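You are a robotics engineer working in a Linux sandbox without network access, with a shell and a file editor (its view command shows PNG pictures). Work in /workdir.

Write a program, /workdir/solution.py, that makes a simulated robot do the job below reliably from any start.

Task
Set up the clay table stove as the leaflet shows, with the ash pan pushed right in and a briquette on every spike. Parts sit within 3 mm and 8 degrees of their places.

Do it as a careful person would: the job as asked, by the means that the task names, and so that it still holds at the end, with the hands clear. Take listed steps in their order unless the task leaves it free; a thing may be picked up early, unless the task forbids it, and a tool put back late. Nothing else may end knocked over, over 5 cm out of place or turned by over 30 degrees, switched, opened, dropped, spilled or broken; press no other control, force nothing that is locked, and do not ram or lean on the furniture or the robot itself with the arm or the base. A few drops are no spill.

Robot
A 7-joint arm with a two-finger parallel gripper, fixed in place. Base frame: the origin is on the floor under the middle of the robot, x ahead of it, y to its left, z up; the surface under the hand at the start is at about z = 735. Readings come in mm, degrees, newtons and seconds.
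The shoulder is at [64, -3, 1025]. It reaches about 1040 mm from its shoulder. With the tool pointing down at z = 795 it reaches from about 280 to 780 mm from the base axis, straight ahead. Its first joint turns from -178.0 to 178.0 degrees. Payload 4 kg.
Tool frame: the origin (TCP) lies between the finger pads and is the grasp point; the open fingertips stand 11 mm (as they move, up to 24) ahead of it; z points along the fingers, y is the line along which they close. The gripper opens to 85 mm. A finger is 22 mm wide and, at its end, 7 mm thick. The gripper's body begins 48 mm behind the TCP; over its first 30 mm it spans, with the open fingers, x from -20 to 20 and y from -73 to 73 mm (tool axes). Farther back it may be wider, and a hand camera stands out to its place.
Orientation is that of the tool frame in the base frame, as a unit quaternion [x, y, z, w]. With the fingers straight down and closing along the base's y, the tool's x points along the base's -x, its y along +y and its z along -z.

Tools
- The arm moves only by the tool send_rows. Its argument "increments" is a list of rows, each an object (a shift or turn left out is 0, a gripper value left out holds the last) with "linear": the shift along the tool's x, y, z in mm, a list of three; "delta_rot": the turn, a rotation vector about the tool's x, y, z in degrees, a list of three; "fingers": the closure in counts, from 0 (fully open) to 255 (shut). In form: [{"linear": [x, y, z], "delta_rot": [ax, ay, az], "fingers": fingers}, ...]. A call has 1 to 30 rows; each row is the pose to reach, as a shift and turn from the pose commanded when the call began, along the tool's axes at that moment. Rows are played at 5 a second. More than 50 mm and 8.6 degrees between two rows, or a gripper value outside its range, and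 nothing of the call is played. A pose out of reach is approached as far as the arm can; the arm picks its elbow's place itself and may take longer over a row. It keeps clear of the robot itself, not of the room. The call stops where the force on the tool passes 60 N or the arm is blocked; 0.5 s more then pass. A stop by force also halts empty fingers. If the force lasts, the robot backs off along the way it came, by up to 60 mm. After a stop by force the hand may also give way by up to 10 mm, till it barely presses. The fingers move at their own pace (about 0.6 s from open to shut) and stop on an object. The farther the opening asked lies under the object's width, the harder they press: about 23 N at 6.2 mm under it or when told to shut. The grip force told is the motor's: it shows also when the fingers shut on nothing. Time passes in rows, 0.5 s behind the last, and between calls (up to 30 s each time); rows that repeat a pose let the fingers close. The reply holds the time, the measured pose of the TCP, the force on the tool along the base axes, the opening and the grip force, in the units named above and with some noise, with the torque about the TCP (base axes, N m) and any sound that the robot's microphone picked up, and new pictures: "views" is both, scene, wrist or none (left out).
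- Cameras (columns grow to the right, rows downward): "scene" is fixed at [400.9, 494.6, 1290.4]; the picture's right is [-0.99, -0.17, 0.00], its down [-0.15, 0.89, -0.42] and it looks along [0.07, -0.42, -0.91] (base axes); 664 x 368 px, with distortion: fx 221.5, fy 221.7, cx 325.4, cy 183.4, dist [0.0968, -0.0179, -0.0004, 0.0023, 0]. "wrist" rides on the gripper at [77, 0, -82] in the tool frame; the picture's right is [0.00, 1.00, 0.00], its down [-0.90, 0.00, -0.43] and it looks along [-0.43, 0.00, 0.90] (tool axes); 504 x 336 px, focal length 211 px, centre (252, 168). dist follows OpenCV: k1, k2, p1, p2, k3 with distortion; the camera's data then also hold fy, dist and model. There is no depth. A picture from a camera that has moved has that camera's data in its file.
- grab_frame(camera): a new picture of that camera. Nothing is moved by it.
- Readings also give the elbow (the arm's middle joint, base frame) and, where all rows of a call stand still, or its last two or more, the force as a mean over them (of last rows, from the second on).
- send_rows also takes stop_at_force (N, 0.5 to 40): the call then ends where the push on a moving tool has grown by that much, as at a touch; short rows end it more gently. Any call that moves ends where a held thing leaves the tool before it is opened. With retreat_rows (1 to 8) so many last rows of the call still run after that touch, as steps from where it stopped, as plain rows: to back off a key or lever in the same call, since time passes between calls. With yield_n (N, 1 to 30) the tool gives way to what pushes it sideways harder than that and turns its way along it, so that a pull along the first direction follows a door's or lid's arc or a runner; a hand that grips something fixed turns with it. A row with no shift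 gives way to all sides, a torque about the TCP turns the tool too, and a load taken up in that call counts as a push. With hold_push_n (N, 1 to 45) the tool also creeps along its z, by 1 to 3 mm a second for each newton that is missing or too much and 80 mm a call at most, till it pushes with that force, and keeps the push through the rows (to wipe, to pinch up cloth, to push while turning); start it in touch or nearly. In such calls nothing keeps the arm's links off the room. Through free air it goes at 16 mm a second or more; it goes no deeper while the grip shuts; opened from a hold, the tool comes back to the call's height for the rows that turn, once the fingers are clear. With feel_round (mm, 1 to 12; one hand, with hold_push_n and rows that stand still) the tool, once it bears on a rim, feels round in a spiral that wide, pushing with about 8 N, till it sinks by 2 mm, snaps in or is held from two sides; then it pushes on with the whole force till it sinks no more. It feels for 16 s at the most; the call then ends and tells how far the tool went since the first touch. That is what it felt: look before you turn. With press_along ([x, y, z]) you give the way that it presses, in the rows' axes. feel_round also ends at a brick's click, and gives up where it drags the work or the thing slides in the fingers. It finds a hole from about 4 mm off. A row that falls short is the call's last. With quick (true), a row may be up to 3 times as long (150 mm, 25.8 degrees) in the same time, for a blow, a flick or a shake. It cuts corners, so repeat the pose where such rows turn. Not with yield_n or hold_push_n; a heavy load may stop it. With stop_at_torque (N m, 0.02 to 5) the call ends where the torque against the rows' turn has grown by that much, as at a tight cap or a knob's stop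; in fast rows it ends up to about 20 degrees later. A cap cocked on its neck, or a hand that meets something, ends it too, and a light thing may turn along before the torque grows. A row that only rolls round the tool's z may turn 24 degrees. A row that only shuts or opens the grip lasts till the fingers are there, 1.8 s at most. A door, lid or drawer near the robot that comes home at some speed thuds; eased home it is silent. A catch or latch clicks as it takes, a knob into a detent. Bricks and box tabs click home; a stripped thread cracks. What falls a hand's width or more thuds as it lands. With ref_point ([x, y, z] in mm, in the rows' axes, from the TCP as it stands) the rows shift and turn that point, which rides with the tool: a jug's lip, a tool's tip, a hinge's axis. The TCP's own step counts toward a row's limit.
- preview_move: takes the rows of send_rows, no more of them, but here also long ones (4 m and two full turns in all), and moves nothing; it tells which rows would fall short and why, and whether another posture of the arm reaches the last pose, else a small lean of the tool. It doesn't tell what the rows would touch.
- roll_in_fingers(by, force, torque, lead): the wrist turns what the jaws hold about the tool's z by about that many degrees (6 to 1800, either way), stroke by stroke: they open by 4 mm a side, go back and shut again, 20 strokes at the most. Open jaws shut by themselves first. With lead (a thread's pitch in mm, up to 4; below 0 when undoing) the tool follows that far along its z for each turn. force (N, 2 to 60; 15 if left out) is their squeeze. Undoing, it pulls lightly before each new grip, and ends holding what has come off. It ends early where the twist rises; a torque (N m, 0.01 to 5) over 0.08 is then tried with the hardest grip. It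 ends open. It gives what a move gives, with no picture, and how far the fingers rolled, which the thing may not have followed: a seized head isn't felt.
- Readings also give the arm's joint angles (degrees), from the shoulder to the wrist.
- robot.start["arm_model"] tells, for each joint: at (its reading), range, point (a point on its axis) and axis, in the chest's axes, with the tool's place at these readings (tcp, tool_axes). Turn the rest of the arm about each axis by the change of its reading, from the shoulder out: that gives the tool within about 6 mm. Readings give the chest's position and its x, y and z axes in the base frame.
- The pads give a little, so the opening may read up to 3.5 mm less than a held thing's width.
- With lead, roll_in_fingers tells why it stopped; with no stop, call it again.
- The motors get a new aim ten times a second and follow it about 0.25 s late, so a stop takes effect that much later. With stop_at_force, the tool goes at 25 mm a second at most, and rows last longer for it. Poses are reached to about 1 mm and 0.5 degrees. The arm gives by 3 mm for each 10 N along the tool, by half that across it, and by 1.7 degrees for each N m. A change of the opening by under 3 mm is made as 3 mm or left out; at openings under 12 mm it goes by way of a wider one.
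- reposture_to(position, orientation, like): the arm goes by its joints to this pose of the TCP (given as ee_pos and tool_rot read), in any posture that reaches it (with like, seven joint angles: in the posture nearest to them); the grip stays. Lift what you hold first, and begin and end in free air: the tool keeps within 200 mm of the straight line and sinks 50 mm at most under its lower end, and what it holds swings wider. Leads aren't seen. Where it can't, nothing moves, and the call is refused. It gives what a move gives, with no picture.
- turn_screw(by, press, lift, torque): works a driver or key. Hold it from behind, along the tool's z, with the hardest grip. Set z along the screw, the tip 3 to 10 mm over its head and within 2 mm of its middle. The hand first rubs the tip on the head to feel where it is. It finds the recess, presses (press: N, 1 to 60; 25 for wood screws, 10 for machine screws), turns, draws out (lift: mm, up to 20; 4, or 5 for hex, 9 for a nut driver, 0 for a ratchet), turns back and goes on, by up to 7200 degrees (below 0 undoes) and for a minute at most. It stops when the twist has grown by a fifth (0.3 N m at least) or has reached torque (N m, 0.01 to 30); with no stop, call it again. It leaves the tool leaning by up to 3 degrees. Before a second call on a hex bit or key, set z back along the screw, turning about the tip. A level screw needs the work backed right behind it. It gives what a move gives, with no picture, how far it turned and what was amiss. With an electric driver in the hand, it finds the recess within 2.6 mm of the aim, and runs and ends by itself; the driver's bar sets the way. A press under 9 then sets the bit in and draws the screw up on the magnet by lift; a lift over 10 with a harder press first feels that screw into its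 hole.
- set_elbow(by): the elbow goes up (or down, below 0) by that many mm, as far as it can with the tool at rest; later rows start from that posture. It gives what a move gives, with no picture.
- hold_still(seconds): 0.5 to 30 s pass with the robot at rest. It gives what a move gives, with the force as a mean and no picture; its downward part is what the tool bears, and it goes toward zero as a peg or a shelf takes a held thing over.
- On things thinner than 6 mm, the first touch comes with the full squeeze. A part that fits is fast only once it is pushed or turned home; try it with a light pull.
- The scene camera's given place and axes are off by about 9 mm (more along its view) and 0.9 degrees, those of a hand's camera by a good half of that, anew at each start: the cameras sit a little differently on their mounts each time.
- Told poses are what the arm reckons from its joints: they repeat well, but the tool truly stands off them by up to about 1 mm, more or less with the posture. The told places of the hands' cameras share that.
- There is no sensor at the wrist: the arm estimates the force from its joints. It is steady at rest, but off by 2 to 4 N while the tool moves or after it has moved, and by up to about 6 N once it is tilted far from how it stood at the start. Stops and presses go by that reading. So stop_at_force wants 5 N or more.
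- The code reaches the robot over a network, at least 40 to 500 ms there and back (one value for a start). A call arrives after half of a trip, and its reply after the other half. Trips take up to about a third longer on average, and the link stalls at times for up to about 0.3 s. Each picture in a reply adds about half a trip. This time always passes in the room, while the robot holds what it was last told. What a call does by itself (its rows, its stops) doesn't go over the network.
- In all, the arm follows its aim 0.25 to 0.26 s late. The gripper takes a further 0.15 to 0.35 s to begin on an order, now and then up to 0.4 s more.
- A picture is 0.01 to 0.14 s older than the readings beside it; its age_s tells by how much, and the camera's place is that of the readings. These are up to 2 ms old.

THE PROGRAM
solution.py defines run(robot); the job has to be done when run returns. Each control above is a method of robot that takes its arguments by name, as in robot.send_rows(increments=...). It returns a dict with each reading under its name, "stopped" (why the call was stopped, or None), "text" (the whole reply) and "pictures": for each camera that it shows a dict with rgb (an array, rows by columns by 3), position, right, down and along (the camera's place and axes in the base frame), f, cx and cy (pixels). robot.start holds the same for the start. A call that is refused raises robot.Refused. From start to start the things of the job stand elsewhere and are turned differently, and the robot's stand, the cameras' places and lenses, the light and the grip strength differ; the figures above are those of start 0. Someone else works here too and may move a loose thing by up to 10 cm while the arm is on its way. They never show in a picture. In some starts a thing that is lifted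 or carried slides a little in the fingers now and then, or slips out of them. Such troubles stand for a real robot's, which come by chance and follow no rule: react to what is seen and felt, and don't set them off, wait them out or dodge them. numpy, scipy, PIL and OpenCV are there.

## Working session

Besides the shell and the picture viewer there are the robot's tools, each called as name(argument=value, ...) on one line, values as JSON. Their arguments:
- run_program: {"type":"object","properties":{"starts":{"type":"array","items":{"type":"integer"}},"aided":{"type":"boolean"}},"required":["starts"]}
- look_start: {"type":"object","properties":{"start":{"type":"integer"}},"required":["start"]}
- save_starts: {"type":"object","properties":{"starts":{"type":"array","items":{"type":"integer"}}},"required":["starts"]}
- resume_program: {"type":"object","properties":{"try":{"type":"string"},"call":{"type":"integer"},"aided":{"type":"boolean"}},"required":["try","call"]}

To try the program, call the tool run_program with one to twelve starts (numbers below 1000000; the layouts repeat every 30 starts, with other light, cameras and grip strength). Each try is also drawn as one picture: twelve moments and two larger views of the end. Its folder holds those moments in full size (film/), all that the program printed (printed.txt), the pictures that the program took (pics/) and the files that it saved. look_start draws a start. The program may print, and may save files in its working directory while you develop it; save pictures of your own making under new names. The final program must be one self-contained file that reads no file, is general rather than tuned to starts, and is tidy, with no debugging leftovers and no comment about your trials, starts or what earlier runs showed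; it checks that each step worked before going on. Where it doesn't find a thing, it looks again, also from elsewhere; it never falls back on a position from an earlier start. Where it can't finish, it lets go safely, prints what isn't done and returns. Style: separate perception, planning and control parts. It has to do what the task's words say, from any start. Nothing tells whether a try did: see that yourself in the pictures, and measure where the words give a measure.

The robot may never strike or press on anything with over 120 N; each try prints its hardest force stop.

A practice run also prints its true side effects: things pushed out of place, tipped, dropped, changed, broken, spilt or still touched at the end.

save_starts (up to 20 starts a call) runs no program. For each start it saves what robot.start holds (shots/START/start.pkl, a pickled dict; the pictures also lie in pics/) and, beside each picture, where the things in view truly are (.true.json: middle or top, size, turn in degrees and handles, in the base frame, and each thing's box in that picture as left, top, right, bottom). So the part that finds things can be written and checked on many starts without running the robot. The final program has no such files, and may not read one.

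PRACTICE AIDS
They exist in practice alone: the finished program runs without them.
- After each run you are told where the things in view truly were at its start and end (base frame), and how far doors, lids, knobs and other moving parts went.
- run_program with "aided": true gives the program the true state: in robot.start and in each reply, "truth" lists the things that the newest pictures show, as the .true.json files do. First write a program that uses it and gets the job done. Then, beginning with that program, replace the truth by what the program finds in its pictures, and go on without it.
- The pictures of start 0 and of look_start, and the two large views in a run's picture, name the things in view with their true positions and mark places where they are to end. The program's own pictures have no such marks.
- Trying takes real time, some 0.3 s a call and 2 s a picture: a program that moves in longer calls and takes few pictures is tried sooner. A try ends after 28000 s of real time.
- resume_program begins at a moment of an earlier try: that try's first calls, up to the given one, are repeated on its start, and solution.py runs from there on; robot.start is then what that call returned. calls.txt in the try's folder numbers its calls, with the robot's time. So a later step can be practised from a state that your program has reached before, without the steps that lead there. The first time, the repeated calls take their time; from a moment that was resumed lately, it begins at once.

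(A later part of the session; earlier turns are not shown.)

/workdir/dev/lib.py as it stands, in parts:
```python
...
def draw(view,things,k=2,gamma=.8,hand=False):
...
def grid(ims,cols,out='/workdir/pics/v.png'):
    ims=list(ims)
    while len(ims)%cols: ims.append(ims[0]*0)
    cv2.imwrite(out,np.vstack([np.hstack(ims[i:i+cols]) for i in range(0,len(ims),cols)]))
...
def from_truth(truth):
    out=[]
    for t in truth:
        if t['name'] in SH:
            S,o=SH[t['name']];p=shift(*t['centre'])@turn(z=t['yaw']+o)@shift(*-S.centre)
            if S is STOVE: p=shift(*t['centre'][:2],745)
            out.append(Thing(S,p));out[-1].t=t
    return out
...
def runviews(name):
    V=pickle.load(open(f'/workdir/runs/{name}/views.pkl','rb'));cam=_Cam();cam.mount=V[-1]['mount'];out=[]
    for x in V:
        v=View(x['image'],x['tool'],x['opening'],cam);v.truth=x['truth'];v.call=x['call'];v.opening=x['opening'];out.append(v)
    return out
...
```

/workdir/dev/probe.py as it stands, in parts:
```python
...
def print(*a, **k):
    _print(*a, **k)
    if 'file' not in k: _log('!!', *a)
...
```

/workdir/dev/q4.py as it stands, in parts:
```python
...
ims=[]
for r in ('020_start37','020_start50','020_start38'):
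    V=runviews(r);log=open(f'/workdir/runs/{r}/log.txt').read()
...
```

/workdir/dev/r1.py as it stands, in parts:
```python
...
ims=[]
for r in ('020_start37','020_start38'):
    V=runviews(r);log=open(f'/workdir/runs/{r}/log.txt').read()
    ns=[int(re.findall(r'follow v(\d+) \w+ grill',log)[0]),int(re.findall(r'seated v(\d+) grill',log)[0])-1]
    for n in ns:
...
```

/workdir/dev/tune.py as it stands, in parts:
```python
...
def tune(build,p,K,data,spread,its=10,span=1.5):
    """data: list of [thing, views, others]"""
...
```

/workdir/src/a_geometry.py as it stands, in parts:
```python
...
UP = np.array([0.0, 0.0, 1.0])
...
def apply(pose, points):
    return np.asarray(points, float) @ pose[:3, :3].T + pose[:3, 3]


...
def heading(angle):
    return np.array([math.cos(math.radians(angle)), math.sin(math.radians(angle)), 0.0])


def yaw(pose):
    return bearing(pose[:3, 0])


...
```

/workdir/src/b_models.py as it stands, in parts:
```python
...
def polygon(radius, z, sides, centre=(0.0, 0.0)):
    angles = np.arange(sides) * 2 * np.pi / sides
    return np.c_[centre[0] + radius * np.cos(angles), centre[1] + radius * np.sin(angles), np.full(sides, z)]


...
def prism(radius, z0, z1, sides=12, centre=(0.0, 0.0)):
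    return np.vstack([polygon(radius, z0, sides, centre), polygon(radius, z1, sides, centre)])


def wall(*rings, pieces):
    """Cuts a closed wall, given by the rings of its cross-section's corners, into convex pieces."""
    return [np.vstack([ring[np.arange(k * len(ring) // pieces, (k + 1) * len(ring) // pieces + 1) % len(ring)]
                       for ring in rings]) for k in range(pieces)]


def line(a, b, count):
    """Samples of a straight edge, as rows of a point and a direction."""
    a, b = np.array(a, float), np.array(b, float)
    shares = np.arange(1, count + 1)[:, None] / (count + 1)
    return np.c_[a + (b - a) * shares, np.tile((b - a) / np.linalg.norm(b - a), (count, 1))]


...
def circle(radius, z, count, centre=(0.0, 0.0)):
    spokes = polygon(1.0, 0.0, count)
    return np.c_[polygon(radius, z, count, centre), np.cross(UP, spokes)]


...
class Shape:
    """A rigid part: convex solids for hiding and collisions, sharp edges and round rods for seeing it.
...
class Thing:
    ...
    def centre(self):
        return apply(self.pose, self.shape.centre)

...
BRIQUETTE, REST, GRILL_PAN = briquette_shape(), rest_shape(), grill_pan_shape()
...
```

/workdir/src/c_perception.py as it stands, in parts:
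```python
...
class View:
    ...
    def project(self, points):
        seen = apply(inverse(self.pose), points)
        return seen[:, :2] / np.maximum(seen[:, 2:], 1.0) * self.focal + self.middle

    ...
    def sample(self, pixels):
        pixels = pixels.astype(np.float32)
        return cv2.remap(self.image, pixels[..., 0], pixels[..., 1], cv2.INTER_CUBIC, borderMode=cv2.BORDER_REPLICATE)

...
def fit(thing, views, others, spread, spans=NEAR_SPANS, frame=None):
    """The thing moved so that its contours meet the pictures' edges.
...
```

View /workdir/pics/v.png

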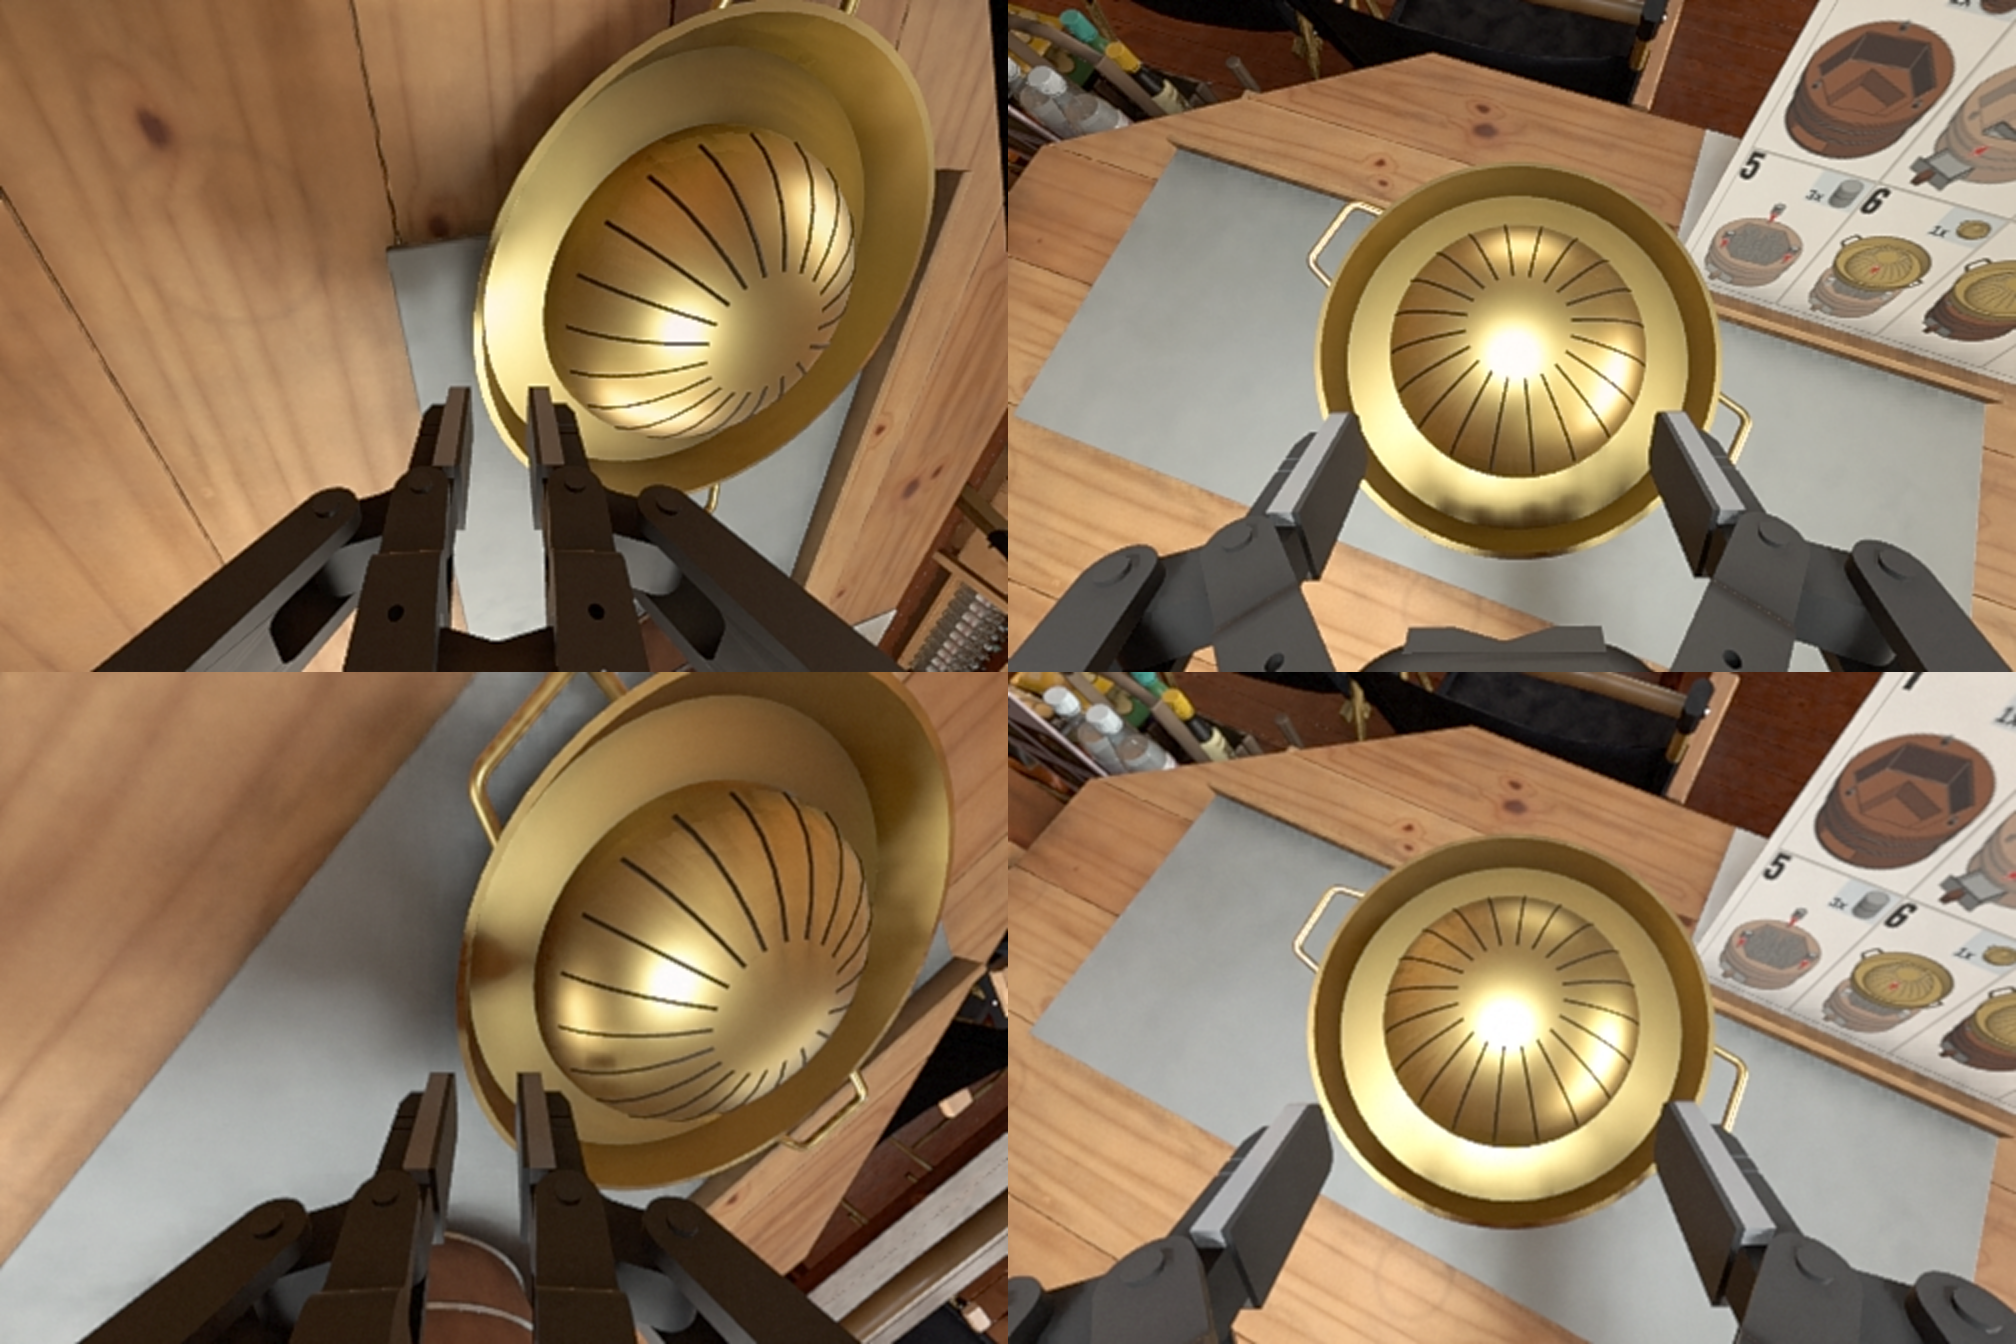

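```bash
cd /workdir/dev && cat > r2.py <<'E'
from lib import *
import re
ims=[]
R=91.3
for r in ('020_start37','020_start38','020_start50'):
    V=runviews(r);log=open(f'/workdir/runs/{r}/log.txt').read()
    ns=[int(re.findall(r'seated v(\d+) grill',log)[-1])-1]
    for n in ns:
        v=V[n];T=[t for t in from_truth(v.truth) if t.shape is GRILL_PAN][0]
        T=fit(T,V[n-1:n+2],[],(3,3,.3,.3,.3,.01))
        a,p=np.meshgrid(np.radians(np.arange(0,360,.2)),np.radians(np.arange(0,70,.25)))
        P=np.stack([R*np.sin(p)*np.cos(a),R*np.sin(p)*np.sin(a),60-R+R*np.cos(p)],-1)
        u=v.project(apply(T.pose,P.reshape(-1,3))).reshape(*a.shape,2)
        im=v.sample(u).clip(0,255).astype(np.uint8)[...,::-1].copy()
        for k in range(0,360,20): cv2.putText(im,str(k),(k*5,12),0,.4,(255,0,0));cv2.line(im,(k*5,14),(k*5,40),(255,0,0))
        ims.append(im)
grid(ims,1)
E
python r2.py
```

```text
(no output)
```

View /workdir/pics/v.png

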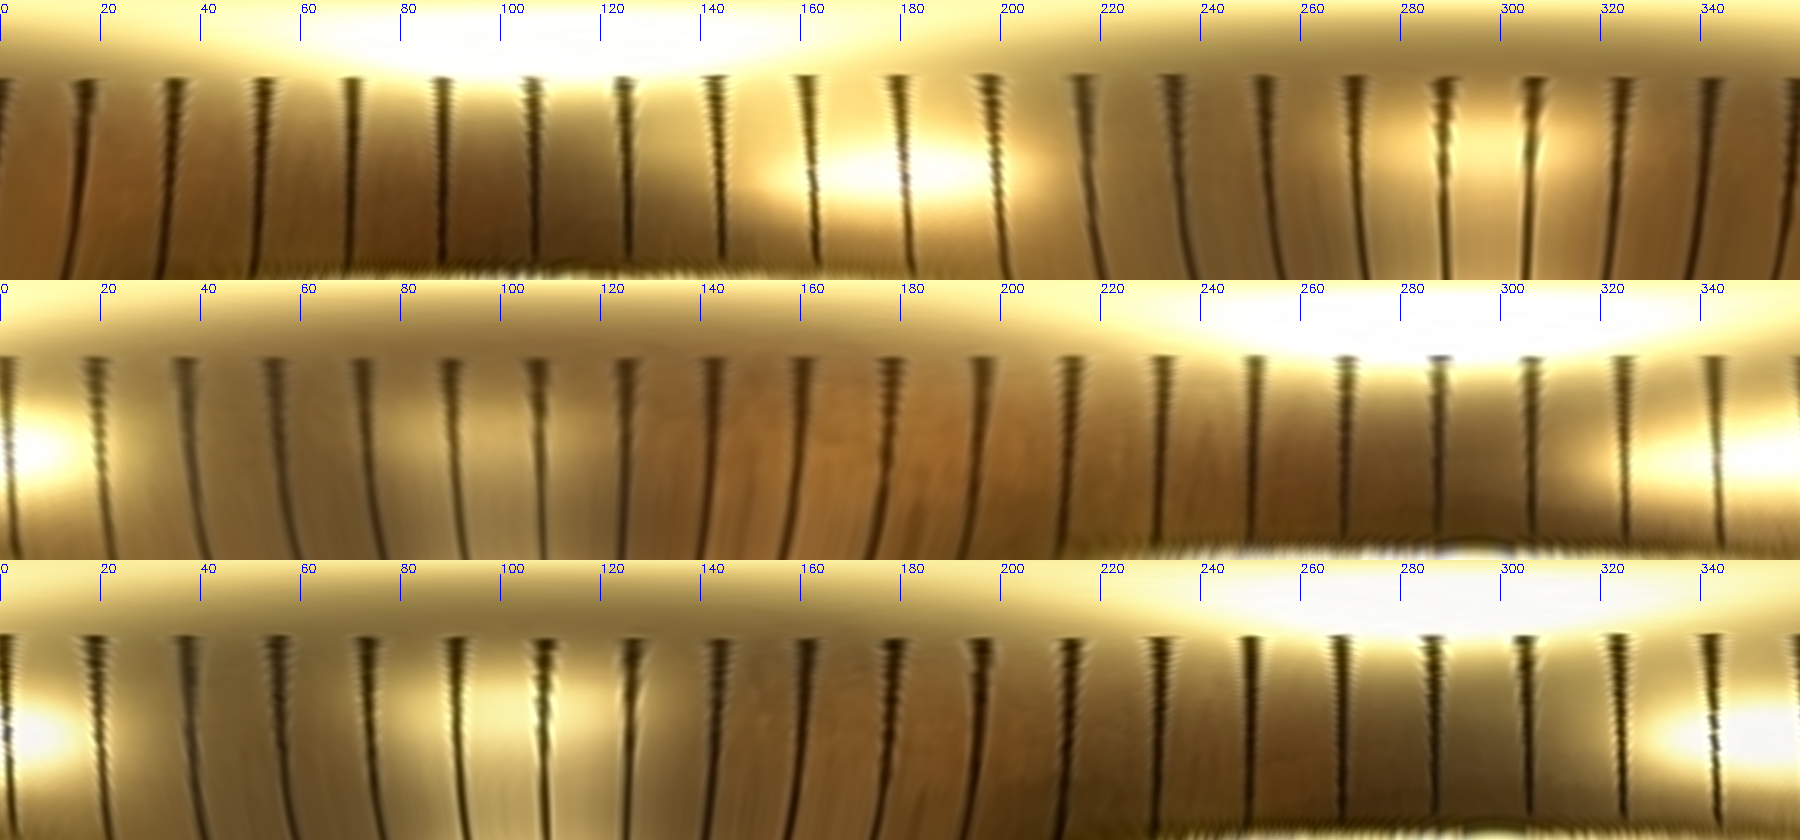

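```bash
cd /workdir/dev && cat > r3.py <<'E'
from tune import *
import re
def pan(p):
    solids = wall(polygon(125, 30, 24), polygon(121.3, 30, 24), polygon(114, 4.5, 24), polygon(117.5, 0, 24), pieces=24)
    prof=[(32,p['z0']),(47,p['z1']),(60,p['z2']),(71,p['z3'])]
    solids += [prism(116, 0, 3.5), np.vstack([polygon(p['rd']-1, 4.5, 20)]+[polygon(r-.7,z-.7,20) for r,z in prof]+[[[0,0,59.5]]])]
    rods = []
    for end in (1, -1):
        rods += [((end * p['hx'], -18, p['hz']), (end * p['hx'], 18, p['hz']), p['hr'], 8)]
        rods += [((end * 127, y * p['y0'], p['hz0']), (end * 138, y * p['y1'], p['hz1']), p['hr'], 3) for y in (1, -1)]
    for a in range(0,360,18):
        pts=[r*heading(a)+z*UP for r,z in prof]
        rods+=[(a_,b_,p['sr'],1) for a_,b_ in zip(pts,pts[1:])]
    return Shape("grill pan", solids, [circle(p['ro'], p['zo'], 72), circle(p['ri'], p['zi'], 48),circle(p['rd'],p['zd'],48),circle(p['rm'],p['zm'],48)], rods, period=180)
p=dict(z0=55,z1=48,z2=39,z3=28,rd=84,zd=4.5,rm=113,zm=4.5,ro=125,zo=30,ri=121.3,zi=30,hx=141.5,hz=32.5,hr=2.7,y0=27.5,y1=25,hz0=29,hz1=31.5,sr=1.)
data=[]
for r in ('020_start37','020_start38','020_start50','020_start36','020_start55','019_start89','019_start55'):
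    V=runviews(r);log=open(f'/workdir/runs/{r}/log.txt').read()
    f=re.findall(r'follow v(\d+) \w+ grill',log);s=re.findall(r'seated v(\d+) grill',log)
    if not s: continue
    n=int(s[-1]);T=from_truth(V[n].truth);t=[t for t in T if t.shape is GRILL_PAN][0];t.shape=pan(p)
    data.append([fit(t,V[n-2:n+1],[],(3,3,.3,.3,.3,1)),V[n-2:n+1],[]])
    n=int(f[0]);T=from_truth(V[n].truth);t=[t for t in T if t.shape is GRILL_PAN][0];t.shape=pan(p)
    vs=[V[n]]+V[3:6]
    data.append([fit(t,vs,[],(3,3,.1,.1,.1,1)),vs,[]])
z0=[d[0].centre.copy() for d in data]
p=tune(pan,p,list(p),data,(.5,.5,.02,.05,.05,.5),16,1.5)
print(np.array([d[0].centre-z for d,z in zip(data,z0)]))
print([round(yaw(d[0].pose),1) for d in data])
grid([draw(d[1][k],[d[0]],2,.8) for d,k in ((data[0],1),(data[1],0),(data[2],0),(data[3],0))],2)
E
time python r3.py
```

```text
{'z0': 58.05, 'z1': 51.09, 'z2': 46.14, 'z3': 35.1, 'rd': 85.33, 'zd': 7.3, 'rm': 114.91, 'zm': 3.44, 'ro': 125.0, 'zo': 29.8, 'ri': 121.18, 'zi': 29.91, 'hx': 140.71, 'hz': 33.31, 'hr': 2.36, 'y0': 27.19, 'y1': 23.78, 'hz0': 27.88, 'hz1': 32.11, 'sr': 0.94} 0.19 0.816
[[ 0.09  0.03 -0.06]
 [ 0.09  0.02  0.05]
 [ 0.04  0.08  0.02]
 [ 0.26 -0.04  0.09]
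 [ 0.1   0.08 -0.02]
 [-0.1  -0.12  0.12]
 [ 0.2   0.06  0.01]
 [-0.34  0.05 -0.06]
 [ 0.01  0.16  0.04]
 [-0.03 -0.07  0.1 ]
 [ 0.14 -0.17 -0.03]
 [ 0.02 -0.02 -0.21]
 [ 0.12 -0.09 -0.02]
 [-0.28 -0.01 -0.02]]
[79.7, 85.6, -89.3, -0.0, -90.2, -0.0, -89.8, -0.1, -90.1, -0.0, -89.4, -0.1, -90.3, -0.0]
real	1m26.730s
user	1m28.283s
sys	0m0.580s
```

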